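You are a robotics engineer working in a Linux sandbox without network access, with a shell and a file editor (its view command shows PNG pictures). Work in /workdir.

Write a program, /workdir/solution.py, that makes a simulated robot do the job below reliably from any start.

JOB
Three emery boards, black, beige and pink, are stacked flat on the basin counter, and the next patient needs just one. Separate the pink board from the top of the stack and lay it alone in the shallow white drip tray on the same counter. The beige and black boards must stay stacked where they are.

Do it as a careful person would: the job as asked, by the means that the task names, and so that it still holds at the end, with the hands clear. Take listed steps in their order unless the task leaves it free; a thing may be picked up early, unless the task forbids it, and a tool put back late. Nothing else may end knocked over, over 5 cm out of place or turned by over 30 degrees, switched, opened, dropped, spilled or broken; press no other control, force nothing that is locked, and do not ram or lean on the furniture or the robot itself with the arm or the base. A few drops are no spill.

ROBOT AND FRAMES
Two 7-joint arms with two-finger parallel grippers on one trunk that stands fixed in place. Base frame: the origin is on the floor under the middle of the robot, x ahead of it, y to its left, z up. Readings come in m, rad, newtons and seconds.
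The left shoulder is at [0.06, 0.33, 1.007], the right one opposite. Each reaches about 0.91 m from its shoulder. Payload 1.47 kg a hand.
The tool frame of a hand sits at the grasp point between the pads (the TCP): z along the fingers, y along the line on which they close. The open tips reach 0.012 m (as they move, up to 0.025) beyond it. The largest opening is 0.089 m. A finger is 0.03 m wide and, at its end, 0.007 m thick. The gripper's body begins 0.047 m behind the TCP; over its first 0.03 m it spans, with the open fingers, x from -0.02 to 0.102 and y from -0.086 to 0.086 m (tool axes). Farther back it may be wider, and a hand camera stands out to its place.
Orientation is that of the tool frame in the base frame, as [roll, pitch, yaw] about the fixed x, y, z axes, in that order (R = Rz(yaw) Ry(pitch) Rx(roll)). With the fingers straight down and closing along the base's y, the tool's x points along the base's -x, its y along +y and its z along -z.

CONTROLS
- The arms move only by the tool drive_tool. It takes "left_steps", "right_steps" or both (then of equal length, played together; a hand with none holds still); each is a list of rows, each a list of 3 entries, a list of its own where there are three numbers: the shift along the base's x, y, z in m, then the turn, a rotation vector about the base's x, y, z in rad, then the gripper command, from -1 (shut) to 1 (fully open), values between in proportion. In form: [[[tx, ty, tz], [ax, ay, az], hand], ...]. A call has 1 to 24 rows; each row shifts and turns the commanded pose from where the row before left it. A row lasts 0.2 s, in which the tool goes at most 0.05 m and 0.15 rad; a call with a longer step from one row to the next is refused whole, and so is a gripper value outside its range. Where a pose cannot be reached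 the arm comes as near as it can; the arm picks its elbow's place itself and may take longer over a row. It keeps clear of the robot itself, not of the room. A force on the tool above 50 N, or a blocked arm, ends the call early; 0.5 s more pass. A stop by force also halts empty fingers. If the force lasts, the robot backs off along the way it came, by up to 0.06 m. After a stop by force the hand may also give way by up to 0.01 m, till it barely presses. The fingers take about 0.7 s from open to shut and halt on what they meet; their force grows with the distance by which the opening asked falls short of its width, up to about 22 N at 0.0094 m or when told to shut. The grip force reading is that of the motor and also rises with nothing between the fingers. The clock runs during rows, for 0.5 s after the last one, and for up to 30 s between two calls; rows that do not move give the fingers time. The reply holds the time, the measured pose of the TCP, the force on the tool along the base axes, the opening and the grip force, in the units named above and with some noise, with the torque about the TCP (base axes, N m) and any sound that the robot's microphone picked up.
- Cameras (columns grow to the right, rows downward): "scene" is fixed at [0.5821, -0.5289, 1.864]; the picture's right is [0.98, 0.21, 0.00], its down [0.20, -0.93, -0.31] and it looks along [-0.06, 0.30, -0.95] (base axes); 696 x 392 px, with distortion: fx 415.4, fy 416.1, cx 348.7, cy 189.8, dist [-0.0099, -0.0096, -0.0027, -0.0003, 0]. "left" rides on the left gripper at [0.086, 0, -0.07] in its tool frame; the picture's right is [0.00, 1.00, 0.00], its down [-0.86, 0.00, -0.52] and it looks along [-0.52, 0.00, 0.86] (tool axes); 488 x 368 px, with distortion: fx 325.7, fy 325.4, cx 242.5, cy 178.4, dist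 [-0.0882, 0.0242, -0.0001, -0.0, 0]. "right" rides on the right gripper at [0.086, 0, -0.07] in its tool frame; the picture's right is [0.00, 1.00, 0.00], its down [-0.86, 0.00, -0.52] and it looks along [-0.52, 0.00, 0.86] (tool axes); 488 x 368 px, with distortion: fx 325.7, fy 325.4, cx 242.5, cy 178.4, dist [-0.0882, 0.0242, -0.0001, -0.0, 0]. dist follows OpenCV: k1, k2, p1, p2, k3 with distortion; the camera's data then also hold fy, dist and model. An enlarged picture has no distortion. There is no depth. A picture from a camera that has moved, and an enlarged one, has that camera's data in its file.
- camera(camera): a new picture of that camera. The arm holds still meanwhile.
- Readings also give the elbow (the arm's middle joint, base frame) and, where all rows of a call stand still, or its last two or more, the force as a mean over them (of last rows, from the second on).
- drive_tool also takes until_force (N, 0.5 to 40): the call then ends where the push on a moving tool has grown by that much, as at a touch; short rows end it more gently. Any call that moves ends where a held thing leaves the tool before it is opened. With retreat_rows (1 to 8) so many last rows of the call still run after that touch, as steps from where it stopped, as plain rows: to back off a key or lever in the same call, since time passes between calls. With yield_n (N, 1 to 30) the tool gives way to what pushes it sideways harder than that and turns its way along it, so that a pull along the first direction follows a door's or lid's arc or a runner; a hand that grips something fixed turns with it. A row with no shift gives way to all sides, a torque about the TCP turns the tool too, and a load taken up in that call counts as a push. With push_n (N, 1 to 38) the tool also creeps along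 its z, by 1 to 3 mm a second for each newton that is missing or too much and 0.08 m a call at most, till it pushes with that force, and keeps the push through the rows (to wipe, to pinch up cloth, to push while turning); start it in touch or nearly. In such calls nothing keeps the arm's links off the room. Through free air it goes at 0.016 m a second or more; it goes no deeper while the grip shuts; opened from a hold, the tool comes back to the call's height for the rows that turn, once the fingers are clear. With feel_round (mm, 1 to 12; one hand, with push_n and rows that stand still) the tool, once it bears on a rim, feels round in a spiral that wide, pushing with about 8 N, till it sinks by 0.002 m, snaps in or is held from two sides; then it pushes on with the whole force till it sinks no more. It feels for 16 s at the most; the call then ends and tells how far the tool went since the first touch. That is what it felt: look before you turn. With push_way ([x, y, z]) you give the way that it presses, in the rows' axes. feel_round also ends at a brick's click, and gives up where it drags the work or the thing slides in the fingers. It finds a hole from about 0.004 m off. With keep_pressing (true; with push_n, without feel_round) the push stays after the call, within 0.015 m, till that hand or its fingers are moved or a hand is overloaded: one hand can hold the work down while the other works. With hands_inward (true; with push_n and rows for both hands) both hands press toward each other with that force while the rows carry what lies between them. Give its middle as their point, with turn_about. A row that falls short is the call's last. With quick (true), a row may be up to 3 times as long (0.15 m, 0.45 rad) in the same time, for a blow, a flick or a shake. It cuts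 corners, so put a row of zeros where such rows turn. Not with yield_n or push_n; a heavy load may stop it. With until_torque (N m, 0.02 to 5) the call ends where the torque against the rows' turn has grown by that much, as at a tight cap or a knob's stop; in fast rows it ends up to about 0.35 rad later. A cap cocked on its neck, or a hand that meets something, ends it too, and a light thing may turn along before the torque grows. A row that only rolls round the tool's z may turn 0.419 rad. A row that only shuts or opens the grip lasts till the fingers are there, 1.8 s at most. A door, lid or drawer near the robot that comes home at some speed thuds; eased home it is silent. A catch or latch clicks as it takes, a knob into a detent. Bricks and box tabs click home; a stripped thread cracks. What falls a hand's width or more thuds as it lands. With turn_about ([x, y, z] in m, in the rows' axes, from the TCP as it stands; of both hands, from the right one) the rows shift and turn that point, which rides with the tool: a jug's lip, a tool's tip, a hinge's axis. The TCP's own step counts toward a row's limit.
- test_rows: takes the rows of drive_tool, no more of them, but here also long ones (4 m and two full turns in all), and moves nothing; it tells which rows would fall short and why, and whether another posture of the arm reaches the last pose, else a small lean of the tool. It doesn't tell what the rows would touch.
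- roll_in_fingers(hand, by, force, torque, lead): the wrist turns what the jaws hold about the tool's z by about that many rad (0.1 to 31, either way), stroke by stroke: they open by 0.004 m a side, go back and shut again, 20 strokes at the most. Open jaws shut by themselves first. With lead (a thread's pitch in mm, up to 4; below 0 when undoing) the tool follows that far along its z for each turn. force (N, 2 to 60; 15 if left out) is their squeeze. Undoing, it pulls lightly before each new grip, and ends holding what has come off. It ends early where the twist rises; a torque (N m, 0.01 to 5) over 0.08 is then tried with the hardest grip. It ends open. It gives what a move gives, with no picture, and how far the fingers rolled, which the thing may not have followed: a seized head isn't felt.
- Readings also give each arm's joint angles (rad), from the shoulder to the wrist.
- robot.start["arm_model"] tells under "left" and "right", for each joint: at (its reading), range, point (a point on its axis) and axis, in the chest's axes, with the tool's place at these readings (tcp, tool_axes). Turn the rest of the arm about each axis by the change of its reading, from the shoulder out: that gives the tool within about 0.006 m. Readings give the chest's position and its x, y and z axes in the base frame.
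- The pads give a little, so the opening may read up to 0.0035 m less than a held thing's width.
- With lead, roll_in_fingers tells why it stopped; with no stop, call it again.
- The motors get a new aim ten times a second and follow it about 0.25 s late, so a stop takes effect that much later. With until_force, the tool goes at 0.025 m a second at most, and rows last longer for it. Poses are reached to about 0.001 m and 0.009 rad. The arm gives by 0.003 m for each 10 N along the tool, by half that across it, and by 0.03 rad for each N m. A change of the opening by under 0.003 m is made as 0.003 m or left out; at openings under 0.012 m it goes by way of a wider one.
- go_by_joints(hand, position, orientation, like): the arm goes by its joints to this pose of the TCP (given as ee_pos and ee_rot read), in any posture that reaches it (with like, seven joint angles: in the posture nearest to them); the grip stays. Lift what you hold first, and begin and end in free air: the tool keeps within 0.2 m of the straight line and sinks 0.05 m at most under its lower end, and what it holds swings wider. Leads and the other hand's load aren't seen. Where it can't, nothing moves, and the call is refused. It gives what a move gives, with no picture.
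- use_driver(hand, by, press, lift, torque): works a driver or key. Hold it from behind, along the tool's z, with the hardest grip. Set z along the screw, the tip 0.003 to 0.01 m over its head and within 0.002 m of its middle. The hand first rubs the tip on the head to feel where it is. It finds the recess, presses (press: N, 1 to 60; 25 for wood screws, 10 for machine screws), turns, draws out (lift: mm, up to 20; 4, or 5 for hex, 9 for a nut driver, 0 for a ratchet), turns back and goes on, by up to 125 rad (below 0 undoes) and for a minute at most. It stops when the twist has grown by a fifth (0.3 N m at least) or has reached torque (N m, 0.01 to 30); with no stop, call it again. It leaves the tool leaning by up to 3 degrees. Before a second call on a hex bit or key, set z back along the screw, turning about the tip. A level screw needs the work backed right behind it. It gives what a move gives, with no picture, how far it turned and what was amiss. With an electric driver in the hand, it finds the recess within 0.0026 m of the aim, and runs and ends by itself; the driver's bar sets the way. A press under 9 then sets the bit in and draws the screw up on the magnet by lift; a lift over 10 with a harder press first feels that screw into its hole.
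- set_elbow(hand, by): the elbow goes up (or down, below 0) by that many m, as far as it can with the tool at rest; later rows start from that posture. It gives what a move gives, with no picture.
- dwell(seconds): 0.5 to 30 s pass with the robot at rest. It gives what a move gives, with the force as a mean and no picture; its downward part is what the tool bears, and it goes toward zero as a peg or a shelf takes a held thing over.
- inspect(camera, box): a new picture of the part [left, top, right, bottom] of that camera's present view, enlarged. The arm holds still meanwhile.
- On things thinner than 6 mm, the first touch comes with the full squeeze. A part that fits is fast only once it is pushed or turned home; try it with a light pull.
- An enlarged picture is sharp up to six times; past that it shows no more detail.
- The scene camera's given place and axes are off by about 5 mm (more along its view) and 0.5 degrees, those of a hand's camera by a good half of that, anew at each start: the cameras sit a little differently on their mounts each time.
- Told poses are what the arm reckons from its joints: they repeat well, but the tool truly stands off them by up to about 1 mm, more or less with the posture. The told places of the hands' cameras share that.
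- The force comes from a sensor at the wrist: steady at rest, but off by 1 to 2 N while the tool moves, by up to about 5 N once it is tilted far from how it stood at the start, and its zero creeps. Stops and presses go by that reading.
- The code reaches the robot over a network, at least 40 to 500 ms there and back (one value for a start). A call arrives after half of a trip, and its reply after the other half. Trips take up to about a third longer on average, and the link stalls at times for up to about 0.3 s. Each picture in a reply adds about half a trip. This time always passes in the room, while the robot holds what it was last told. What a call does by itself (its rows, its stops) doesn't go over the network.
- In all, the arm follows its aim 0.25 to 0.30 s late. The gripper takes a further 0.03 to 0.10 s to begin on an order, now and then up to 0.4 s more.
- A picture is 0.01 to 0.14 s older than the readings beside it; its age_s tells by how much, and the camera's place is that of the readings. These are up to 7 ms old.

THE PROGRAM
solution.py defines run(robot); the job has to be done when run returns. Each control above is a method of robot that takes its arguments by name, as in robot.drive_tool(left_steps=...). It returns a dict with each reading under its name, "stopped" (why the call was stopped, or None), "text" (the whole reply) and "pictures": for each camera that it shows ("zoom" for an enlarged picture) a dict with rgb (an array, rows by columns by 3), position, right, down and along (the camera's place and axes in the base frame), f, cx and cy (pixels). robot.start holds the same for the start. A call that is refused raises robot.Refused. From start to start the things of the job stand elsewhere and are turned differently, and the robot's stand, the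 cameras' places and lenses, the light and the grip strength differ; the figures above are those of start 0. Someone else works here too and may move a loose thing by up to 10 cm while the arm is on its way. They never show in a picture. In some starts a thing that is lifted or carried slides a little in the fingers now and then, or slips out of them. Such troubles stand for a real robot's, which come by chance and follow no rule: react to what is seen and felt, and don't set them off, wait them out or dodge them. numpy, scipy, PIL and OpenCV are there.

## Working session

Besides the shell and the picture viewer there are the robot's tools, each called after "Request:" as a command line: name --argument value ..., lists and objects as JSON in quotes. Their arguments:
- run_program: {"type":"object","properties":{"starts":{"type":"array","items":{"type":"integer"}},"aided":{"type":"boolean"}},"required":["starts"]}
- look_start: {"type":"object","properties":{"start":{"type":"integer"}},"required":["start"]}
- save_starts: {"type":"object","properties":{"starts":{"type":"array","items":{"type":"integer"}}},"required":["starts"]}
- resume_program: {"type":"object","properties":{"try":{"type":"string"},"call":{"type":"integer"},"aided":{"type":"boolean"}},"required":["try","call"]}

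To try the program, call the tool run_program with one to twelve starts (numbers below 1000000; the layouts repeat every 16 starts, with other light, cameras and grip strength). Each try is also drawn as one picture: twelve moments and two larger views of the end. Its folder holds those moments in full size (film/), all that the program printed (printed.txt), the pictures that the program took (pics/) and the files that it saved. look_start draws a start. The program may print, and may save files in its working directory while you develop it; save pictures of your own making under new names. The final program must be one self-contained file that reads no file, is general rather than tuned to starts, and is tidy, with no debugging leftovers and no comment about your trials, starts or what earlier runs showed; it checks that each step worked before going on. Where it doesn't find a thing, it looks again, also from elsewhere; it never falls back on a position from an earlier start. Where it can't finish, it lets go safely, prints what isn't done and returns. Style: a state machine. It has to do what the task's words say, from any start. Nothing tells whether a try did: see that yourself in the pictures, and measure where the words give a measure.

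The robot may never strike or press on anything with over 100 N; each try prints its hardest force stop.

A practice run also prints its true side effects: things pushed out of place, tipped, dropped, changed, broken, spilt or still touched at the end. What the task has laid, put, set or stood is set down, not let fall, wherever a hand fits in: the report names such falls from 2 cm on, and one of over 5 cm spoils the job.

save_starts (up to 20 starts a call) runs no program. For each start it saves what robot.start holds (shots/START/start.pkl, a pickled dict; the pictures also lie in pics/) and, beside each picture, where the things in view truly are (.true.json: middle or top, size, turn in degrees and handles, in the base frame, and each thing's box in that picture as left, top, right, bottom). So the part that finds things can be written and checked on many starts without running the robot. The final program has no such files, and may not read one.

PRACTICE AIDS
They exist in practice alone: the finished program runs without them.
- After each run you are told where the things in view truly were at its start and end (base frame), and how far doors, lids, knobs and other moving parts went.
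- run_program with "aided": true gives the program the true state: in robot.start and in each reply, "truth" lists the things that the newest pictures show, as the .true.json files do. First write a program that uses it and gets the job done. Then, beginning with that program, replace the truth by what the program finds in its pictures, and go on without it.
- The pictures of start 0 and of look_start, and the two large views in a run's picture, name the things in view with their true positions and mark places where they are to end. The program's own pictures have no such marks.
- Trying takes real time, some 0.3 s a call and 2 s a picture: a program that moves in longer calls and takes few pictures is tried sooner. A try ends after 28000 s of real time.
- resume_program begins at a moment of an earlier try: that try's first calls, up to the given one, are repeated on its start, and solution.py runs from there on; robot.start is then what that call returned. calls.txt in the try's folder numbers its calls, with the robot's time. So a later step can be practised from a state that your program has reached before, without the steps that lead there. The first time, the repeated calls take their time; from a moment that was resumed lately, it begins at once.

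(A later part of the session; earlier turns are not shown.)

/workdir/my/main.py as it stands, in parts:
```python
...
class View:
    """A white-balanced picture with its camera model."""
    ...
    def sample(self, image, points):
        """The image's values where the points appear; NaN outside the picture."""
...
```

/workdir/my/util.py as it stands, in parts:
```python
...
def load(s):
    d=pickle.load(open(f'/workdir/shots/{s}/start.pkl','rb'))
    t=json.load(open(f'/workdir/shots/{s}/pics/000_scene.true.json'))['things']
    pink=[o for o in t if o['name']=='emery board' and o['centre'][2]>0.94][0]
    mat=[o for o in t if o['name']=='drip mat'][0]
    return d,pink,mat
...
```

View /workdir/runs/023_start1007/film.png

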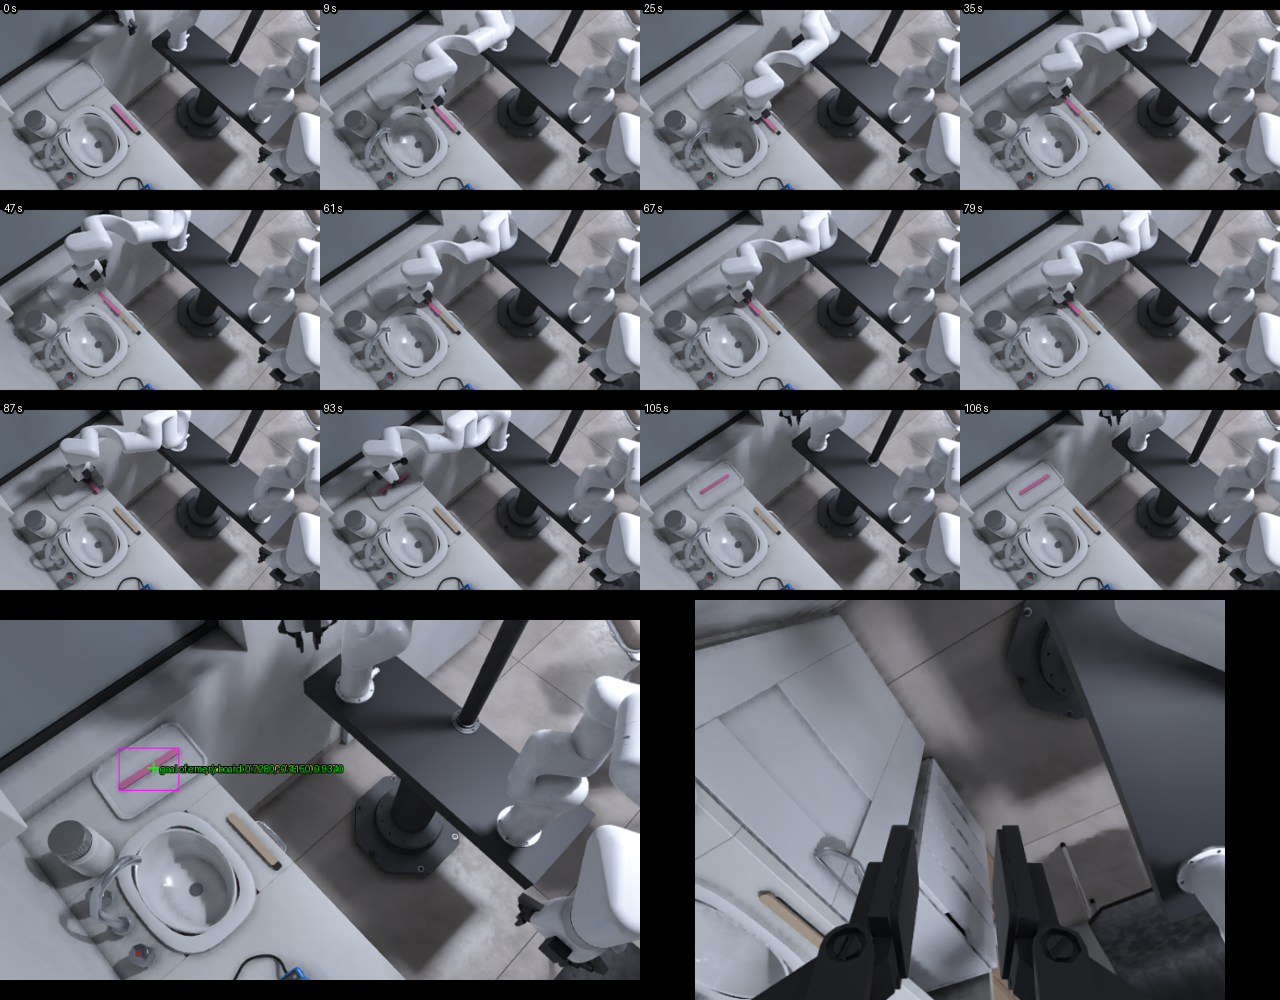

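View /workdir/runs/023_start1009/film.png

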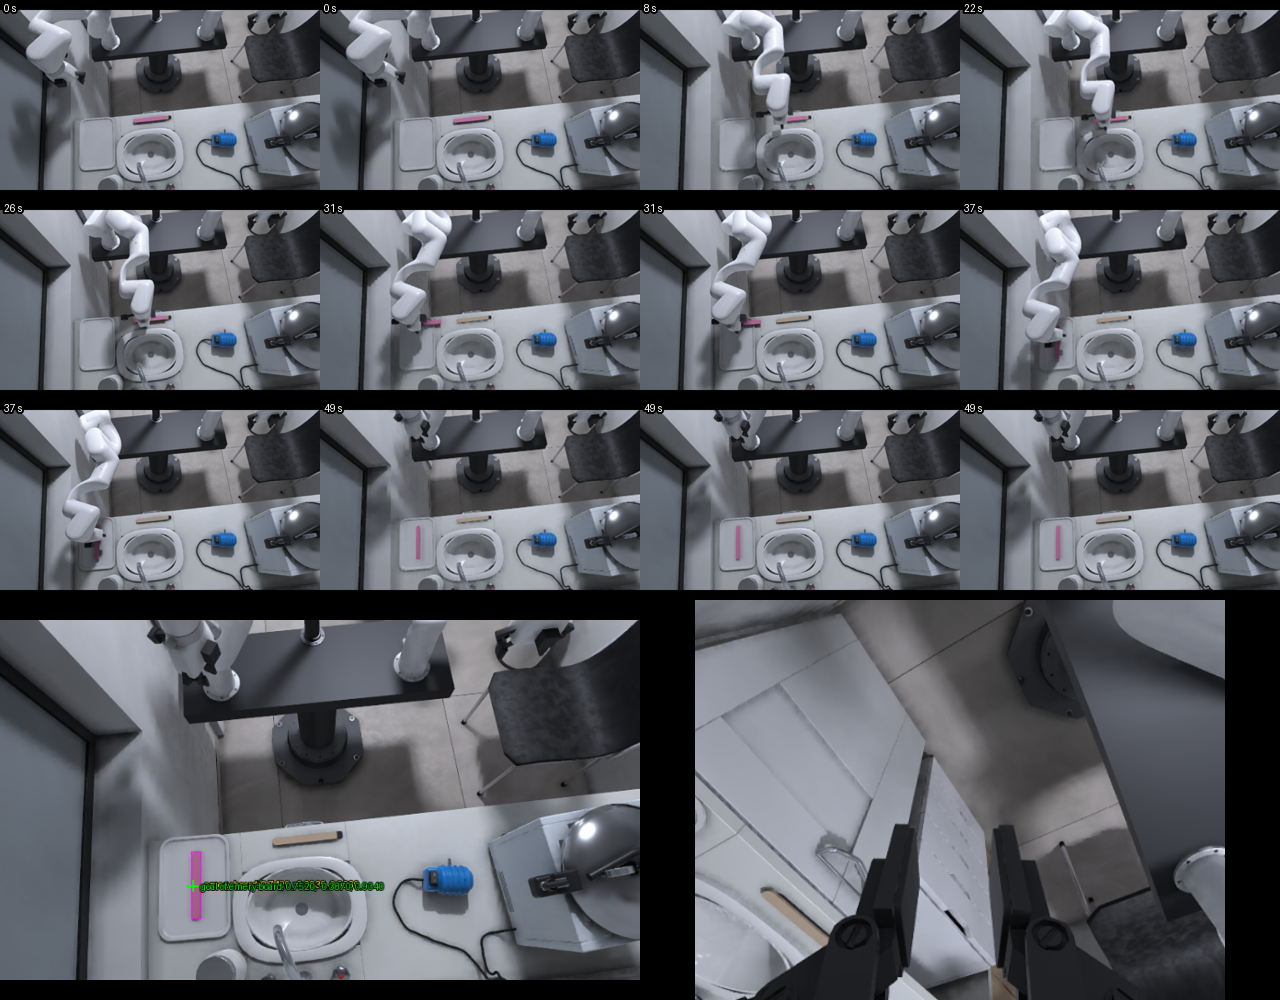

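Request:
run_program --starts '[2004,2005,2006,2007,2008,2009,2010,2011,2012,2013,2014,2015]'

```text
start 2004: the program ran to its end; ended at 47 s after 33 calls; force stops 0; side effects: none; picture: runs/024_start2004/film.png
truly, at the start (base frame, m): emery board middle [0.61, -0.16, 0.941], turned -90.0 degrees; drip mat top [0.697, -0.455, 0.934], turned 4.0 degrees; drip tray middle [0.697, -0.455, 0.934], turned 4.0 degrees; pot autoclave start button middle [0.665, 0.367, 0.97], slid to -0.0 (shut 0.0, open 0.003); emery board middle [0.61, -0.145, 0.937], turned -90.0 degrees; emery board middle [0.61, -0.13, 0.932], turned -90.0 degrees
truly, at the end (base frame, m): emery board middle [0.697, -0.45, 0.936], turned -176.0 degrees; drip mat top [0.697, -0.455, 0.934], turned 4.0 degrees; pot autoclave start button middle [0.665, 0.367, 0.97], slid to -0.0 (shut 0.0, open 0.003); emery board middle [0.61, -0.145, 0.937], turned -90.0 degrees; emery board middle [0.61, -0.13, 0.932], turned -90.0 degrees
truly, parts that move: pot autoclave start button slides from 0 (shut) to 3 (open) mm: -0 at the start, -0 to -0 on the way, -0 at the end; cold tap turns from 0 (shut) to 120 (open) degrees: 0 at the start, 0 to 0 on the way, 0 at the end; hot tap turns from 0 (shut) to 120 (open) degrees: 0 at the start, 0 to 0 on the way, 0 at the end; air pump power switch turns from -10 (shut) to 10 (open) degrees: -10 at the start, -10 to -10 on the way, -10 at the end; towel dispenser cover turns from 0 (shut) to 92 (open) degrees: -0 at the start, -0 to -0 on the way, -0 at the end
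Done: the pink board lies alone in the drip tray, the other two are still stacked.

start 2005: the program ran to its end; ended at 64 s after 34 calls; force stops 0; side effects: none; picture: runs/024_start2005/film.png
truly, at the start (base frame, m): emery board middle [0.66, -0.11, 0.941], turned -90.0 degrees; drip mat top [0.731, -0.379, 0.934], turned -3.0 degrees; emery board middle [0.66, -0.08, 0.932], turned -90.0 degrees; emery board middle [0.66, -0.095, 0.937], turned -90.0 degrees
truly, at the end (base frame, m): emery board middle [0.734, -0.382, 0.936], turned 176.0 degrees; drip mat top [0.731, -0.379, 0.934], turned -3.0 degrees
truly, parts that move: air pump power switch turns from -10 (shut) to 10 (open) degrees: -10 at the start, -10 to -10 on the way, -10 at the end
Done: the pink board lies alone in the drip tray, the other two are still stacked.

start 2006: the program ran to its end; ended at 53 s after 35 calls; force stops 0; side effects: none; picture: runs/024_start2006/film.png
truly, at the start (base frame, m): emery board middle [0.56, -0.11, 0.941], turned -90.0 degrees; drip mat top [0.654, -0.372, 0.934], turned -11.0 degrees; drip tray middle [0.654, -0.372, 0.934], turned -11.0 degrees; emery board middle [0.56, -0.08, 0.932], turned -90.0 degrees; emery board middle [0.56, -0.095, 0.937], turned -90.0 degrees
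truly, at the end (base frame, m): emery board middle [0.653, -0.376, 0.936], turned 173.0 degrees; drip mat top [0.654, -0.372, 0.934], turned -11.0 degrees; emery board middle [0.56, -0.095, 0.937], turned -90.0 degrees; emery board middle [0.56, -0.08, 0.932], turned -90.0 degrees; air pump power switch middle [0.703, 0.209, 0.992], turned to -10.0 degrees (shut -10.0, open 10.0); drip tray middle [0.654, -0.372, 0.934], turned -11.0 degrees
truly, parts that move: air pump power switch turns from -10 (shut) to 10 (open) degrees: -10 at the start, -10 to -10 on the way, -10 at the end; cold tap turns from 0 (shut) to 120 (open) degrees: 0 at the start, 0 to 0 on the way, 0 at the end; hot tap turns from 0 (shut) to 120 (open) degrees: 0 at the start, 0 to 0 on the way, 0 at the end
Done: the pink board lies alone in the drip tray, the other two are still stacked.

start 2007: the program ran to its end; ended at 50 s after 34 calls; force stops 0; side effects: none; picture: runs/024_start2007/film.png
truly, at the start (base frame, m): emery board middle [0.66, -0.16, 0.941], turned -90.0 degrees; drip mat top [0.75, -0.424, 0.934], turned 169.0 degrees; emery board middle [0.66, -0.13, 0.932], turned -90.0 degrees; emery board middle [0.66, -0.145, 0.937], turned -90.0 degrees
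truly, at the end (base frame, m): emery board middle [0.756, -0.426, 0.936], turned 173.0 degrees; drip mat top [0.75, -0.424, 0.934], turned 169.0 degrees
truly, parts that move: towel dispenser cover turns from 0 (shut) to 92 (open) degrees: -0 at the start, -0 to -0 on the way, -0 at the end
Done: the pink board lies alone in the drip tray, the other two are still stacked.

start 2008: the program ran to its end; ended at 52 s after 34 calls; force stops 0; side effects: none; picture: runs/024_start2008/film.png
truly, at the start (base frame, m): emery board middle [0.56, -0.16, 0.941], turned -90.0 degrees; drip mat top [0.646, -0.441, 0.934], turned -16.0 degrees; emery board middle [0.56, -0.13, 0.932], turned -90.0 degrees; emery board middle [0.56, -0.145, 0.937], turned -90.0 degrees; drip tray middle [0.646, -0.441, 0.934], turned -16.0 degrees
truly, at the end (base frame, m): emery board middle [0.64, -0.443, 0.936], turned 173.0 degrees; drip mat top [0.646, -0.441, 0.934], turned -16.0 degrees; pot autoclave start button middle [0.615, 0.367, 0.97], slid to -0.0 (shut 0.0, open 0.003); emery board middle [0.56, -0.145, 0.937], turned -90.0 degrees; emery board middle [0.56, -0.13, 0.932], turned -90.0 degrees; air pump power switch middle [0.703, 0.159, 0.992], turned to -10.0 degrees (shut -10.0, open 10.0); air pump middle [0.7, 0.2, 0.966], turned -98.0 degrees; pot autoclave latch middle [0.757, 0.297, 1.272], turned to 0.0 degrees (shut 0.0, open 90.0)
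truly, parts that move: pot autoclave start button slides from 0 (shut) to 3 (open) mm: -0 at the start, -0 to -0 on the way, -0 at the end; air pump power switch turns from -10 (shut) to 10 (open) degrees: -10 at the start, -10 to -10 on the way, -10 at the end; pot autoclave latch turns from 0 (shut) to 90 (open) degrees: 0 at the start, 0 to 0 on the way, 0 at the end; cold tap turns from 0 (shut) to 120 (open) degrees: 0 at the start, 0 to 0 on the way, 0 at the end; hot tap turns from 0 (shut) to 120 (open) degrees: 0 at the start, 0 to 0 on the way, 0 at the end; towel dispenser cover turns from 0 (shut) to 92 (open) degrees: -0 at the start, -0 to -0 on the way, -0 at the end
Done: the pink board lies alone in the drip tray, the other two are still stacked.

start 2009: the program ran to its end; ended at 51 s after 34 calls; force stops 0; side effects: none; picture: runs/024_start2009/film.png
truly, at the start (base frame, m): emery board middle [0.56, -0.11, 0.941], turned -90.0 degrees; drip mat top [0.653, -0.383, 0.934], turned -6.0 degrees; emery board middle [0.56, -0.08, 0.932], turned -90.0 degrees; emery board middle [0.56, -0.095, 0.937], turned -90.0 degrees; drip tray middle [0.653, -0.383, 0.934], turned -6.0 degrees; air pump power switch middle [0.703, 0.209, 0.992], turned to -10.0 degrees (shut -10.0, open 10.0); air pump middle [0.7, 0.25, 0.966], turned -98.0 degrees
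truly, at the end (base frame, m): emery board middle [0.658, -0.39, 0.936], turned 174.0 degrees; drip mat top [0.653, -0.383, 0.934], turned -6.0 degrees; pot autoclave start button middle [0.615, 0.417, 0.97], slid to -0.0 (shut 0.0, open 0.003); air pump power switch middle [0.703, 0.209, 0.992], turned to -10.0 degrees (shut -10.0, open 10.0); air pump middle [0.7, 0.25, 0.966], turned -98.0 degrees; emery board middle [0.56, -0.095, 0.937], turned -90.0 degrees; emery board middle [0.56, -0.08, 0.932], turned -90.0 degrees; pot autoclave latch middle [0.757, 0.348, 1.272], turned to 0.0 degrees (shut 0.0, open 90.0); drip tray middle [0.653, -0.383, 0.934], turned -6.0 degrees
truly, parts that move: air pump power switch turns from -10 (shut) to 10 (open) degrees: -10 at the start, -10 to -10 on the way, -10 at the end; pot autoclave start button slides from 0 (shut) to 3 (open) mm: -0 at the start, -0 to -0 on the way, -0 at the end; pot autoclave latch turns from 0 (shut) to 90 (open) degrees: 0 at the start, 0 to 0 on the way, 0 at the end; cold tap turns from 0 (shut) to 120 (open) degrees: 0 at the start, 0 to 0 on the way, 0 at the end; hot tap turns from 0 (shut) to 120 (open) degrees: 0 at the start, 0 to 0 on the way, 0 at the end; towel dispenser cover turns from 0 (shut) to 92 (open) degrees: -0 at the start, -0 to -0 on the way, -0 at the end
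Done: the pink board lies alone in the drip tray, the other two are still stacked.

start 2010: the program ran to its end; ended at 60 s after 34 calls; force stops 0; side effects: none; picture: runs/024_start2010/film.png
truly, at the start (base frame, m): emery board middle [0.61, -0.16, 0.941], turned -90.0 degrees; drip mat top [0.666, -0.418, 0.934], turned 2.0 degrees; emery board middle [0.61, -0.13, 0.932], turned -90.0 degrees; emery board middle [0.61, -0.145, 0.937], turned -90.0 degrees; drip tray middle [0.666, -0.418, 0.934], turned 2.0 degrees; air pump power switch middle [0.753, 0.159, 0.992], turned to -10.0 degrees (shut -10.0, open 10.0)
truly, at the end (base frame, m): emery board middle [0.666, -0.421, 0.936], turned -178.0 degrees; drip mat top [0.666, -0.418, 0.934], turned 2.0 degrees; pot autoclave start button middle [0.665, 0.367, 0.97], slid to -0.0 (shut 0.0, open 0.003); emery board middle [0.61, -0.145, 0.937], turned -90.0 degrees; emery board middle [0.61, -0.13, 0.932], turned -90.0 degrees
truly, parts that move: air pump power switch turns from -10 (shut) to 10 (open) degrees: -10 at the start, -10 to -10 on the way, -10 at the end; pot autoclave start button slides from 0 (shut) to 3 (open) mm: -0 at the start, -0 to -0 on the way, -0 at the end; cold tap turns from 0 (shut) to 120 (open) degrees: 0 at the start, 0 to 0 on the way, 0 at the end; hot tap turns from 0 (shut) to 120 (open) degrees: 0 at the start, 0 to 0 on the way, 0 at the end
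Done: the pink board lies alone in the drip tray, the other two are still stacked.

start 2011: the program ran to its end; ended at 54 s after 34 calls; force stops 0; side effects: none; picture: runs/024_start2011/film.png
truly, at the start (base frame, m): emery board middle [0.61, -0.16, 0.941], turned -90.0 degrees; drip mat top [0.697, -0.445, 0.934], turned 2.0 degrees; emery board middle [0.61, -0.13, 0.932], turned -90.0 degrees; emery board middle [0.61, -0.145, 0.937], turned -90.0 degrees; air pump power switch middle [0.753, 0.159, 0.992], turned to -10.0 degrees (shut -10.0, open 10.0)
truly, at the end (base frame, m): emery board middle [0.7, -0.447, 0.936], turned -178.0 degrees; drip mat top [0.697, -0.445, 0.934], turned 2.0 degrees; emery board middle [0.61, -0.145, 0.937], turned -90.0 degrees; emery board middle [0.61, -0.13, 0.932], turned -90.0 degrees; air pump power switch middle [0.753, 0.159, 0.992], turned to -10.0 degrees (shut -10.0, open 10.0); air pump middle [0.75, 0.2, 0.966], turned -98.0 degrees
truly, parts that move: air pump power switch turns from -10 (shut) to 10 (open) degrees: -10 at the start, -10 to -10 on the way, -10 at the end; cold tap turns from 0 (shut) to 120 (open) degrees: 0 at the start, 0 to 0 on the way, 0 at the end; towel dispenser cover turns from 0 (shut) to 92 (open) degrees: -0 at the start, -0 to -0 on the way, -0 at the end
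Done: the pink board lies alone in the drip tray, the other two are still stacked.

start 2012: the program ran to its end; ended at 51 s after 34 calls; force stops 0; side effects: none; picture: runs/024_start2012/film.png
truly, at the start (base frame, m): emery board middle [0.61, -0.16, 0.941], turned -90.0 degrees; drip mat top [0.666, -0.422, 0.934], turned -2.0 degrees; emery board middle [0.61, -0.13, 0.932], turned -90.0 degrees; emery board middle [0.61, -0.145, 0.937], turned -90.0 degrees; drip tray middle [0.666, -0.422, 0.934], turned -2.0 degrees; air pump power switch middle [0.753, 0.159, 0.992], turned to -10.0 degrees (shut -10.0, open 10.0)
truly, at the end (base frame, m): emery board middle [0.67, -0.426, 0.936], turned 178.0 degrees; drip mat top [0.666, -0.422, 0.934], turned -2.0 degrees; emery board middle [0.61, -0.145, 0.937], turned -90.0 degrees; emery board middle [0.61, -0.13, 0.932], turned -90.0 degrees; air pump power switch middle [0.753, 0.159, 0.992], turned to -10.0 degrees (shut -10.0, open 10.0); air pump middle [0.75, 0.2, 0.966], turned -98.0 degrees
truly, parts that move: air pump power switch turns from -10 (shut) to 10 (open) degrees: -10 at the start, -10 to -10 on the way, -10 at the end
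Done: the pink board lies alone in the drip tray, the other two are still stacked.

start 2013: the program ran to its end; ended at 52 s after 34 calls; force stops 0; side effects: none; picture: runs/024_start2013/film.png
truly, at the start (base frame, m): emery board middle [0.61, -0.11, 0.941], turned -90.0 degrees; drip mat top [0.686, -0.41, 0.934], turned 174.0 degrees; emery board middle [0.61, -0.08, 0.932], turned -90.0 degrees; emery board middle [0.61, -0.095, 0.937], turned -90.0 degrees; drip tray middle [0.686, -0.41, 0.934], turned 174.0 degrees
truly, at the end (base frame, m): emery board middle [0.685, -0.413, 0.936], turned 174.0 degrees; drip mat top [0.686, -0.41, 0.934], turned 174.0 degrees; emery board middle [0.61, -0.095, 0.937], turned -90.0 degrees
truly, parts that move: cold tap turns from 0 (shut) to 120 (open) degrees: 0 at the start, 0 to 0 on the way, 0 at the end; hot tap turns from 0 (shut) to 120 (open) degrees: 0 at the start, 0 to 0 on the way, 0 at the end; air pump power switch turns from -10 (shut) to 10 (open) degrees: -10 at the start, -10 to -10 on the way, -10 at the end; towel dispenser cover turns from 0 (shut) to 92 (open) degrees: -0 at the start, -0 to -0 on the way, -0 at the end
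Done: the pink board lies alone in the drip tray, the other two are still stacked.

start 2014: the program ran to its end; ended at 50 s after 34 calls; force stops 0; side effects: none; picture: runs/024_start2014/film.png
truly, at the start (base frame, m): emery board middle [0.61, -0.11, 0.941], turned -90.0 degrees; drip mat top [0.698, -0.403, 0.934], turned -2.0 degrees; emery board middle [0.61, -0.08, 0.932], turned -90.0 degrees; emery board middle [0.61, -0.095, 0.937], turned -90.0 degrees; drip tray middle [0.698, -0.403, 0.934], turned -2.0 degrees
truly, at the end (base frame, m): emery board middle [0.692, -0.403, 0.936], turned 178.0 degrees; drip mat top [0.698, -0.403, 0.934], turned -3.0 degrees; emery board middle [0.61, -0.095, 0.937], turned -90.0 degrees; air pump middle [0.75, 0.25, 0.966], turned -98.0 degrees; emery board middle [0.61, -0.08, 0.932], turned -90.0 degrees
Done: the pink board lies alone in the drip tray, the other two are still stacked.

start 2015: the program ran to its end; ended at 57 s after 33 calls; force stops 0; side effects: none; picture: runs/024_start2015/film.png
truly, at the start (base frame, m): emery board middle [0.66, -0.11, 0.941], turned -90.0 degrees; drip mat top [0.728, -0.415, 0.934], turned 176.0 degrees; emery board middle [0.66, -0.095, 0.937], turned -90.0 degrees; emery board middle [0.66, -0.08, 0.932], turned -90.0 degrees
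truly, at the end (base frame, m): emery board middle [0.733, -0.422, 0.936], turned 176.0 degrees; drip mat top [0.728, -0.415, 0.934], turned 176.0 degrees
truly, parts that move: cold tap turns from 0 (shut) to 120 (open) degrees: 0 at the start, 0 to 0 on the way, 0 at the end; hot tap turns from 0 (shut) to 120 (open) degrees: 0 at the start, 0 to 0 on the way, 0 at the end; air pump power switch turns from -10 (shut) to 10 (open) degrees: -10 at the start, -10 to -10 on the way, -10 at the end
Done: the pink board lies alone in the drip tray, the other two are still stacked.
```

```bash
cd /workdir; ls runs/024_start2005/film runs/024_start2005/pics; python3 -c "
from PIL import Image
import glob
for f in sorted(glob.glob('runs/024_start2005/film/*')):
    try: print(f, Image.open(f).size)
    except Exception as e: print(f, e)
"
```

```text
runs/024_start2005/film:
00_0s.png
01_2s.png
02_14s.png
03_19s.png
04_25s.png
05_36s.png
06_42s.png
07_48s.png
08_49s.png
09_56s.png
10_63s.png
11_64s.png

runs/024_start2005/pics:
000_left.json
000_left.png
000_right.json
000_right.png
000_scene.json
000_scene.png
002_scene.json
002_scene.png
004_right.json
004_right.png
007_right.json
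007_right.png
011_right.json
011_right.png
019_right.json
019_right.png
025_right.json
025_right.png
026_scene.json
026_scene.png
029_right.json
029_right.png
030_scene.json
030_scene.png
033_right.json
033_right.png
034_scene.json
034_scene.png
035_right.json
035_right.png
043_scene.json
043_scene.png
runs/024_start2005/film/00_0s.png (640, 400)
runs/024_start2005/film/01_2s.png (640, 400)
runs/024_start2005/film/02_14s.png (640, 400)
runs/024_start2005/film/03_19s.png (640, 400)
runs/024_start2005/film/04_25s.png (640, 400)
runs/024_start2005/film/05_36s.png (640, 400)
runs/024_start2005/film/06_42s.png (640, 400)
runs/024_start2005/film/07_48s.png (640, 400)
runs/024_start2005/film/08_49s.png (640, 400)
runs/024_start2005/film/09_56s.png (640, 400)
runs/024_start2005/film/10_63s.png (640, 400)
runs/024_start2005/film/11_64s.png (640, 400)
```

Request:
run_program --starts '[31417,52718,77231,104512,228833,345682,419203,560020,671349,783910,890487,954328]'

```text
start 31417: the program ran to its end; ended at 48 s after 30 calls; force stops 0; side effects: none; picture: runs/025_start31417/film.png
truly, at the start (base frame, m): emery board middle [0.56, -0.11, 0.941], turned -90.0 degrees; drip mat top [0.653, -0.383, 0.934], turned -6.0 degrees; emery board middle [0.56, -0.08, 0.932], turned -90.0 degrees; emery board middle [0.56, -0.095, 0.937], turned -90.0 degrees; drip tray middle [0.653, -0.383, 0.934], turned -6.0 degrees; air pump power switch middle [0.703, 0.209, 0.992], turned to -10.0 degrees (shut -10.0, open 10.0); air pump middle [0.7, 0.25, 0.966], turned -98.0 degrees
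truly, at the end (base frame, m): emery board middle [0.649, -0.386, 0.936], turned -177.0 degrees; drip mat top [0.653, -0.383, 0.934], turned -6.0 degrees; air pump power switch middle [0.703, 0.209, 0.992], turned to -10.0 degrees (shut -10.0, open 10.0); emery board middle [0.56, -0.095, 0.937], turned -90.0 degrees; emery board middle [0.56, -0.08, 0.932], turned -90.0 degrees; air pump middle [0.7, 0.25, 0.966], turned -98.0 degrees; drip tray middle [0.653, -0.383, 0.934], turned -6.0 degrees
truly, parts that move: air pump power switch turns from -10 (shut) to 10 (open) degrees: -10 at the start, -10 to -10 on the way, -10 at the end; cold tap turns from 0 (shut) to 120 (open) degrees: 0 at the start, 0 to 0 on the way, 0 at the end; hot tap turns from 0 (shut) to 120 (open) degrees: 0 at the start, 0 to 0 on the way, 0 at the end
carry: the board has slipped out of the fingers
Done: the pink board lies alone in the drip tray, the other two are still stacked.

start 52718: the program ran to its end; ended at 64 s after 33 calls; force stops 0; side effects: none; picture: runs/025_start52718/film.png
truly, at the start (base frame, m): emery board middle [0.61, -0.11, 0.941], turned -90.0 degrees; drip mat top [0.698, -0.403, 0.934], turned -3.0 degrees; pot autoclave start button middle [0.665, 0.417, 0.97], slid to -0.0 (shut 0.0, open 0.003); drip tray middle [0.698, -0.403, 0.934], turned -3.0 degrees
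truly, at the end (base frame, m): emery board middle [0.703, -0.408, 0.936], turned 178.0 degrees; drip mat top [0.698, -0.403, 0.934], turned -3.0 degrees; pot autoclave start button middle [0.665, 0.417, 0.97], slid to -0.0 (shut 0.0, open 0.003); emery board middle [0.61, -0.095, 0.937], turned -90.0 degrees
truly, parts that move: pot autoclave start button slides from 0 (shut) to 3 (open) mm: -0 at the start, -0 to -0 on the way, -0 at the end; air pump power switch turns from -10 (shut) to 10 (open) degrees: -10 at the start, -10 to -10 on the way, -10 at the end; towel dispenser cover turns from 0 (shut) to 92 (open) degrees: -0 at the start, -0 to -0 on the way, -0 at the end
Done: the pink board lies alone in the drip tray, the other two are still stacked.

start 77231: the program ran to its end; ended at 57 s after 35 calls; force stops 0; side effects: none; picture: runs/025_start77231/film.png
truly, at the start (base frame, m): emery board middle [0.66, -0.11, 0.941], turned -90.0 degrees; drip mat top [0.728, -0.415, 0.934], turned 176.0 degrees; emery board middle [0.66, -0.08, 0.932], turned -90.0 degrees; emery board middle [0.66, -0.095, 0.937], turned -90.0 degrees
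truly, at the end (base frame, m): emery board middle [0.725, -0.413, 0.936], turned 176.0 degrees; drip mat top [0.728, -0.415, 0.934], turned 176.0 degrees
truly, parts that move: cold tap turns from 0 (shut) to 120 (open) degrees: 0 at the start, 0 to 0 on the way, 0 at the end
Done: the pink board lies alone in the drip tray, the other two are still stacked.

start 104512: the program ran to its end; ended at 50 s after 33 calls; force stops 0; side effects: none; picture: runs/025_start104512/film.png
truly, at the start (base frame, m): emery board middle [0.56, -0.16, 0.941], turned -90.0 degrees; drip mat top [0.626, -0.445, 0.934], turned 8.0 degrees; pot autoclave start button middle [0.615, 0.367, 0.97], slid to -0.0 (shut 0.0, open 0.003); drip tray middle [0.626, -0.445, 0.934], turned 8.0 degrees; pot autoclave lid middle [0.744, 0.47, 1.247], turned to -0.0 degrees (shut 0.0, open 95.0); pot autoclave middle [0.746, 0.455, 1.083], turned -86.0 degrees; toe spreader middle [0.653, 0.671, 0.936]; air pump middle [0.7, 0.2, 0.966], turned -98.0 degrees; air pump power switch middle [0.703, 0.159, 0.992], turned to -10.0 degrees (shut -10.0, open 10.0); emery board middle [0.56, -0.145, 0.937], turned -90.0 degrees
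truly, at the end (base frame, m): emery board middle [0.625, -0.45, 0.936], turned -172.0 degrees; drip mat top [0.626, -0.445, 0.934], turned 8.0 degrees; pot autoclave start button middle [0.615, 0.367, 0.97], slid to -0.0 (shut 0.0, open 0.003); pot autoclave lid middle [0.744, 0.47, 1.247], turned to -0.0 degrees (shut 0.0, open 95.0); pot autoclave middle [0.746, 0.455, 1.083], turned -86.0 degrees; toe spreader middle [0.653, 0.671, 0.936]; emery board middle [0.56, -0.145, 0.937], turned -90.0 degrees; emery board middle [0.56, -0.13, 0.932], turned -90.0 degrees; air pump middle [0.7, 0.2, 0.966], turned -98.0 degrees; air pump power switch middle [0.703, 0.159, 0.992], turned to -10.0 degrees (shut -10.0, open 10.0); drip tray middle [0.626, -0.445, 0.934], turned 8.0 degrees
truly, parts that move: pot autoclave start button slides from 0 (shut) to 3 (open) mm: -0 at the start, -0 to -0 on the way, -0 at the end; pot autoclave lid turns from 0 (shut) to 95 (open) degrees: -0 at the start, -0 to -0 on the way, -0 at the end; air pump power switch turns from -10 (shut) to 10 (open) degrees: -10 at the start, -10 to -10 on the way, -10 at the end; cold tap turns from 0 (shut) to 120 (open) degrees: 0 at the start, 0 to 0 on the way, 0 at the end; towel dispenser cover turns from 0 (shut) to 92 (open) degrees: -0 at the start, -0 to -0 on the way, -0 at the end
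Done: the pink board lies alone in the drip tray, the other two are still stacked.

start 228833: the program ran to its end; ended at 98 s after 68 calls; force stops 0; side effects: none; picture: runs/025_start228833/film.png
truly, at the start (base frame, m): emery board middle [0.66, -0.11, 0.941], turned -90.0 degrees; drip mat top [0.752, -0.387, 0.934], turned -1.0 degrees; emery board middle [0.66, -0.08, 0.932], turned -90.0 degrees; emery board middle [0.66, -0.095, 0.937], turned -90.0 degrees; drip tray middle [0.752, -0.387, 0.934], turned -1.0 degrees
truly, at the end (base frame, m): emery board middle [0.757, -0.39, 0.936], turned -180.0 degrees; drip mat top [0.752, -0.388, 0.934], turned -1.0 degrees; pot autoclave start button middle [0.715, 0.417, 0.97], slid to -0.0 (shut 0.0, open 0.003)
truly, parts that move: pot autoclave start button slides from 0 (shut) to 3 (open) mm: -0 at the start, -0 to -0 on the way, -0 at the end; cold tap turns from 0 (shut) to 120 (open) degrees: 0 at the start, 0 to 0 on the way, 0 at the end; hot tap turns from 0 (shut) to 120 (open) degrees: 0 at the start, 0 to 0 on the way, 0 at the end; air pump power switch turns from -10 (shut) to 10 (open) degrees: -10 at the start, -10 to -10 on the way, -10 at the end; towel dispenser cover turns from 0 (shut) to 92 (open) degrees: -0 at the start, -0 to -0 on the way, -0 at the end
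carry: the board has tipped in the fingers
Done: the pink board lies alone in the drip tray, the other two are still stacked.

start 345682: the program ran to its end; ended at 99 s after 65 calls; force stops 0; side effects: none; picture: runs/025_start345682/film.png
truly, at the start (base frame, m): emery board middle [0.61, -0.16, 0.941], turned -90.0 degrees; drip mat top [0.723, -0.429, 0.934], turned -1.0 degrees; pot autoclave start button middle [0.665, 0.367, 0.97], slid to -0.0 (shut 0.0, open 0.003); pot autoclave middle [0.796, 0.456, 1.083], turned -86.0 degrees; drip tray middle [0.723, -0.429, 0.934], turned -1.0 degrees; air pump middle [0.75, 0.2, 0.966], turned -98.0 degrees
truly, at the end (base frame, m): emery board middle [0.719, -0.428, 0.936], turned 178.0 degrees; drip mat top [0.723, -0.429, 0.934], turned -1.0 degrees; pot autoclave start button middle [0.665, 0.367, 0.97], slid to -0.0 (shut 0.0, open 0.003); pot autoclave middle [0.796, 0.456, 1.083], turned -86.0 degrees; emery board middle [0.611, -0.145, 0.937], turned -89.0 degrees; emery board middle [0.61, -0.13, 0.932], turned -90.0 degrees; air pump middle [0.75, 0.2, 0.966], turned -98.0 degrees
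truly, parts that move: pot autoclave start button slides from 0 (shut) to 3 (open) mm: -0 at the start, -0 to -0 on the way, -0 at the end; cold tap turns from 0 (shut) to 120 (open) degrees: 0 at the start, 0 to 0 on the way, 0 at the end; towel dispenser cover turns from 0 (shut) to 92 (open) degrees: -0 at the start, -0 to -0 on the way, -0 at the end
draw_off: the board has slipped out of the fingers
Done: the pink board lies alone in the drip tray, the other two are still stacked.

start 419203: the program ran to its end; ended at 73 s after 45 calls; force stops 0; side effects: none; picture: runs/025_start419203/film.png
truly, at the start (base frame, m): emery board middle [0.61, -0.11, 0.941], turned -90.0 degrees; drip mat top [0.676, -0.37, 0.934], turned -5.0 degrees; emery board middle [0.61, -0.095, 0.937], turned -90.0 degrees; emery board middle [0.61, -0.08, 0.932], turned -90.0 degrees; drip tray middle [0.676, -0.37, 0.934], turned -5.0 degrees
truly, at the end (base frame, m): emery board middle [0.676, -0.379, 0.936], turned 174.0 degrees; drip mat top [0.676, -0.37, 0.934], turned -5.0 degrees; emery board middle [0.61, -0.095, 0.937], turned -90.0 degrees
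truly, parts that move: cold tap turns from 0 (shut) to 120 (open) degrees: 0 at the start, 0 to 0 on the way, 0 at the end; hot tap turns from 0 (shut) to 120 (open) degrees: 0 at the start, 0 to 0 on the way, 0 at the end; air pump power switch turns from -10 (shut) to 10 (open) degrees: -10 at the start, -10 to -10 on the way, -10 at the end; towel dispenser cover turns from 0 (shut) to 92 (open) degrees: -0 at the start, -0 to -0 on the way, -0 at the end
choose_grip: the tray is not in view
Done: the pink board lies alone in the drip tray, the other two are still stacked.

start 560020: the program ran to its end; ended at 63 s after 33 calls; force stops 0; side effects: none; picture: runs/025_start560020/film.png
truly, at the start (base frame, m): emery board middle [0.61, -0.16, 0.941], turned -90.0 degrees; drip mat top [0.697, -0.455, 0.934], turned 4.0 degrees; pot autoclave start button middle [0.665, 0.367, 0.97], slid to -0.0 (shut 0.0, open 0.003); pot autoclave middle [0.796, 0.456, 1.083], turned -86.0 degrees; toe spreader middle [0.703, 0.671, 0.936]; pot autoclave lid middle [0.794, 0.47, 1.247], turned to -0.0 degrees (shut 0.0, open 95.0); emery board middle [0.61, -0.145, 0.937], turned -90.0 degrees; emery board middle [0.61, -0.13, 0.932], turned -90.0 degrees; pot autoclave vent knob middle [0.795, 0.463, 1.302], turned to 0.0 degrees (shut 0.0, open 90.0); drip tray middle [0.697, -0.455, 0.934], turned 4.0 degrees; air pump middle [0.75, 0.2, 0.966], turned -98.0 degrees; pot autoclave latch middle [0.807, 0.298, 1.272], turned to 0.0 degrees (shut 0.0, open 90.0); air pump power switch middle [0.753, 0.159, 0.992], turned to -10.0 degrees (shut -10.0, open 10.0)
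truly, at the end (base frame, m): emery board middle [0.692, -0.45, 0.936], turned -176.0 degrees; drip mat top [0.697, -0.455, 0.934], turned 4.0 degrees; pot autoclave start button middle [0.665, 0.367, 0.97], slid to -0.0 (shut 0.0, open 0.003); pot autoclave middle [0.796, 0.456, 1.083], turned -86.0 degrees; toe spreader middle [0.703, 0.671, 0.936]; pot autoclave lid middle [0.794, 0.47, 1.247], turned to -0.0 degrees (shut 0.0, open 95.0); pot autoclave vent knob middle [0.795, 0.463, 1.302], turned to 0.0 degrees (shut 0.0, open 90.0); emery board middle [0.61, -0.145, 0.937], turned -90.0 degrees; air pump middle [0.75, 0.2, 0.966], turned -98.0 degrees; emery board middle [0.61, -0.13, 0.932], turned -90.0 degrees; pot autoclave latch middle [0.807, 0.298, 1.272], turned to 0.0 degrees (shut 0.0, open 90.0); air pump power switch middle [0.753, 0.159, 0.992], turned to -10.0 degrees (shut -10.0, open 10.0)
truly, parts that move: pot autoclave start button slides from 0 (shut) to 3 (open) mm: -0 at the start, -0 to -0 on the way, -0 at the end; pot autoclave lid turns from 0 (shut) to 95 (open) degrees: -0 at the start, -0 to -0 on the way, -0 at the end; pot autoclave vent knob turns from 0 (shut) to 90 (open) degrees: 0 at the start, 0 to 0 on the way, 0 at the end; pot autoclave latch turns from 0 (shut) to 90 (open) degrees: 0 at the start, 0 to 0 on the way, 0 at the end; air pump power switch turns from -10 (shut) to 10 (open) degrees: -10 at the start, -10 to -10 on the way, -10 at the end; cold tap turns from 0 (shut) to 120 (open) degrees: 0 at the start, 0 to 0 on the way, 0 at the end; hot tap turns from 0 (shut) to 120 (open) degrees: 0 at the start, 0 to 0 on the way, 0 at the end; towel dispenser cover turns from 0 (shut) to 92 (open) degrees: -0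 at the start, -0 to -0 on the way, -0 at the end
Done: the pink board lies alone in the drip tray, the other two are still stacked.

start 671349: the program ran to its end; ended at 50 s after 34 calls; force stops 0; side effects: none; picture: runs/025_start671349/film.png
truly, at the start (base frame, m): emery board middle [0.66, -0.11, 0.941], turned -90.0 degrees; drip mat top [0.731, -0.379, 0.934], turned -3.0 degrees; emery board middle [0.66, -0.08, 0.932], turned -90.0 degrees; emery board middle [0.66, -0.095, 0.937], turned -90.0 degrees; drip tray middle [0.731, -0.379, 0.934], turned -3.0 degrees
truly, at the end (base frame, m): emery board middle [0.735, -0.382, 0.936], turned 176.0 degrees; drip mat top [0.731, -0.379, 0.934], turned -3.0 degrees
truly, parts that move: towel dispenser cover turns from 0 (shut) to 92 (open) degrees: -0 at the start, -0 to -0 on the way, -0 at the end
Done: the pink board lies alone in the drip tray, the other two are still stacked.

start 783910: the program ran to its end; ended at 53 s after 34 calls; force stops 0; side effects: none; picture: runs/025_start783910/film.png
truly, at the start (base frame, m): emery board middle [0.56, -0.11, 0.941], turned -90.0 degrees; drip mat top [0.654, -0.372, 0.934], turned -11.0 degrees; emery board middle [0.56, -0.08, 0.932], turned -90.0 degrees; emery board middle [0.56, -0.095, 0.937], turned -90.0 degrees; drip tray middle [0.654, -0.372, 0.934], turned -11.0 degrees; air pump middle [0.7, 0.25, 0.966], turned -98.0 degrees
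truly, at the end (base frame, m): emery board middle [0.659, -0.374, 0.936], turned 173.0 degrees; drip mat top [0.654, -0.372, 0.934], turned -11.0 degrees; air pump middle [0.7, 0.25, 0.966], turned -98.0 degrees; emery board middle [0.56, -0.095, 0.937], turned -90.0 degrees; emery board middle [0.56, -0.08, 0.932], turned -90.0 degrees; drip tray middle [0.654, -0.372, 0.934], turned -11.0 degrees
truly, parts that move: cold tap turns from 0 (shut) to 120 (open) degrees: 0 at the start, 0 to 0 on the way, 0 at the end; towel dispenser cover turns from 0 (shut) to 92 (open) degrees: -0 at the start, -0 to -0 on the way, -0 at the end
Done: the pink board lies alone in the drip tray, the other two are still stacked.

start 890487: the program ran to its end; ended at 61 s after 34 calls; force stops 0; side effects: none; picture: runs/025_start890487/film.png
truly, at the start (base frame, m): emery board middle [0.66, -0.16, 0.941], turned -90.0 degrees; drip mat top [0.75, -0.424, 0.934], turned 169.0 degrees; emery board middle [0.66, -0.145, 0.937], turned -90.0 degrees; emery board middle [0.66, -0.13, 0.932], turned -90.0 degrees; drip tray middle [0.75, -0.424, 0.934], turned 169.0 degrees
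truly, at the end (base frame, m): emery board middle [0.747, -0.425, 0.936], turned 173.0 degrees; drip mat top [0.75, -0.424, 0.934], turned 169.0 degrees
truly, parts that move: towel dispenser cover turns from 0 (shut) to 92 (open) degrees: -0 at the start, -0 to -0 on the way, -0 at the end
Done: the pink board lies alone in the drip tray, the other two are still stacked.

start 954328: the program ran to its end; ended at 49 s after 34 calls; force stops 0; side effects: none; picture: runs/025_start954328/film.png
truly, at the start (base frame, m): emery board middle [0.56, -0.16, 0.941], turned -90.0 degrees; drip mat top [0.646, -0.441, 0.934], turned -16.0 degrees; emery board middle [0.56, -0.13, 0.932], turned -90.0 degrees; emery board middle [0.56, -0.145, 0.937], turned -90.0 degrees; air pump power switch middle [0.703, 0.159, 0.992], turned to -10.0 degrees (shut -10.0, open 10.0); drip tray middle [0.646, -0.441, 0.934], turned -16.0 degrees; air pump middle [0.7, 0.2, 0.966], turned -98.0 degrees
truly, at the end (base frame, m): emery board middle [0.643, -0.44, 0.936], turned 173.0 degrees; drip mat top [0.646, -0.441, 0.934], turned -16.0 degrees; emery board middle [0.56, -0.145, 0.937], turned -90.0 degrees; emery board middle [0.56, -0.13, 0.932], turned -90.0 degrees; air pump power switch middle [0.703, 0.159, 0.992], turned to -10.0 degrees (shut -10.0, open 10.0); air pump middle [0.7, 0.2, 0.966], turned -98.0 degrees
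truly, parts that move: air pump power switch turns from -10 (shut) to 10 (open) degrees: -10 at the start, -10 to -10 on the way, -10 at the end; cold tap turns from 0 (shut) to 120 (open) degrees: 0 at the start, 0 to 0 on the way, 0 at the end; hot tap turns from 0 (shut) to 120 (open) degrees: 0 at the start, 0 to 0 on the way, 0 at the end; towel dispenser cover turns from 0 (shut) to 92 (open) degrees: -0 at the start, -0 to -0 on the way, -0 at the end
Done: the pink board lies alone in the drip tray, the other two are still stacked.
```

```bash
cd /workdir; cat > my/stack_sheet.py <<'E'
import json, glob, numpy as np, cv2, sys
from PIL import Image
sys.path.insert(0,'my')
import main as M
cases=[('024',2005,.66,-.095),('024',2007,.66,-.145),('024',2013,.61,-.095),('024',2015,.66,-.095),
('025',52718,.61,-.095),('025',77231,.66,-.095),('025',228833,.66,-.095),('025',419203,.61,-.095),('025',671349,.66,-.095),('025',890487,.66,-.145)]
tiles=[]
for r,s,x,y in cases:
    fs=sorted(glob.glob(f'runs/{r}_start{s}/pics/*_scene.png'))
    row=[]
    for f in (fs[1],fs[-1]):
        p=json.load(open(f[:-4]+'.json')); p['rgb']=np.array(Image.open(f).convert('RGB'))
        if 'f' not in p: print(p.keys())
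        v=M.View(p)
        a,b=np.meshgrid(np.arange(-.03,.03,.0005),np.arange(-.13,.13,.0005),indexing='ij')
        g=np.stack([a+x,b+y,np.full_like(a,.939)],-1)
        im=np.nan_to_num(np.stack([v.sample(v.rgb[...,k],g) for k in range(3)],-1))
        im=np.clip(im*190/np.percentile(im,80),0,255).astype(np.uint8).copy()
        cv2.putText(im,f'{s} {f.split("/")[-1][:3]}',(3,14),0,.45,(255,0,0),1)
        row.append(im)
    tiles.append(np.vstack(row+[np.zeros((6,row[0].shape[1],3),np.uint8)]))
Image.fromarray(np.hstack([np.vstack(tiles[:5]),np.vstack(tiles[5:])])).save('my/stack_sheet.png')
E
python3 my/stack_sheet.py; cat runs/025_start31417/calls.txt | cut -c1-220 | tail -14
```

```text
17 25.9 s drive_tool
18 27.9 s drive_tool
19 29.4 s drive_tool
20 29.6 s camera
21 29.8 s camera
22 35.1 s drive_tool
23 35.3 s camera
24 35.5 s camera
25 40.5 s drive_tool
26 41.8 s drive_tool
27 43.3 s drive_tool
28 45.0 s drive_tool
29 47.8 s go_by_joints
30 47.9 s camera
```

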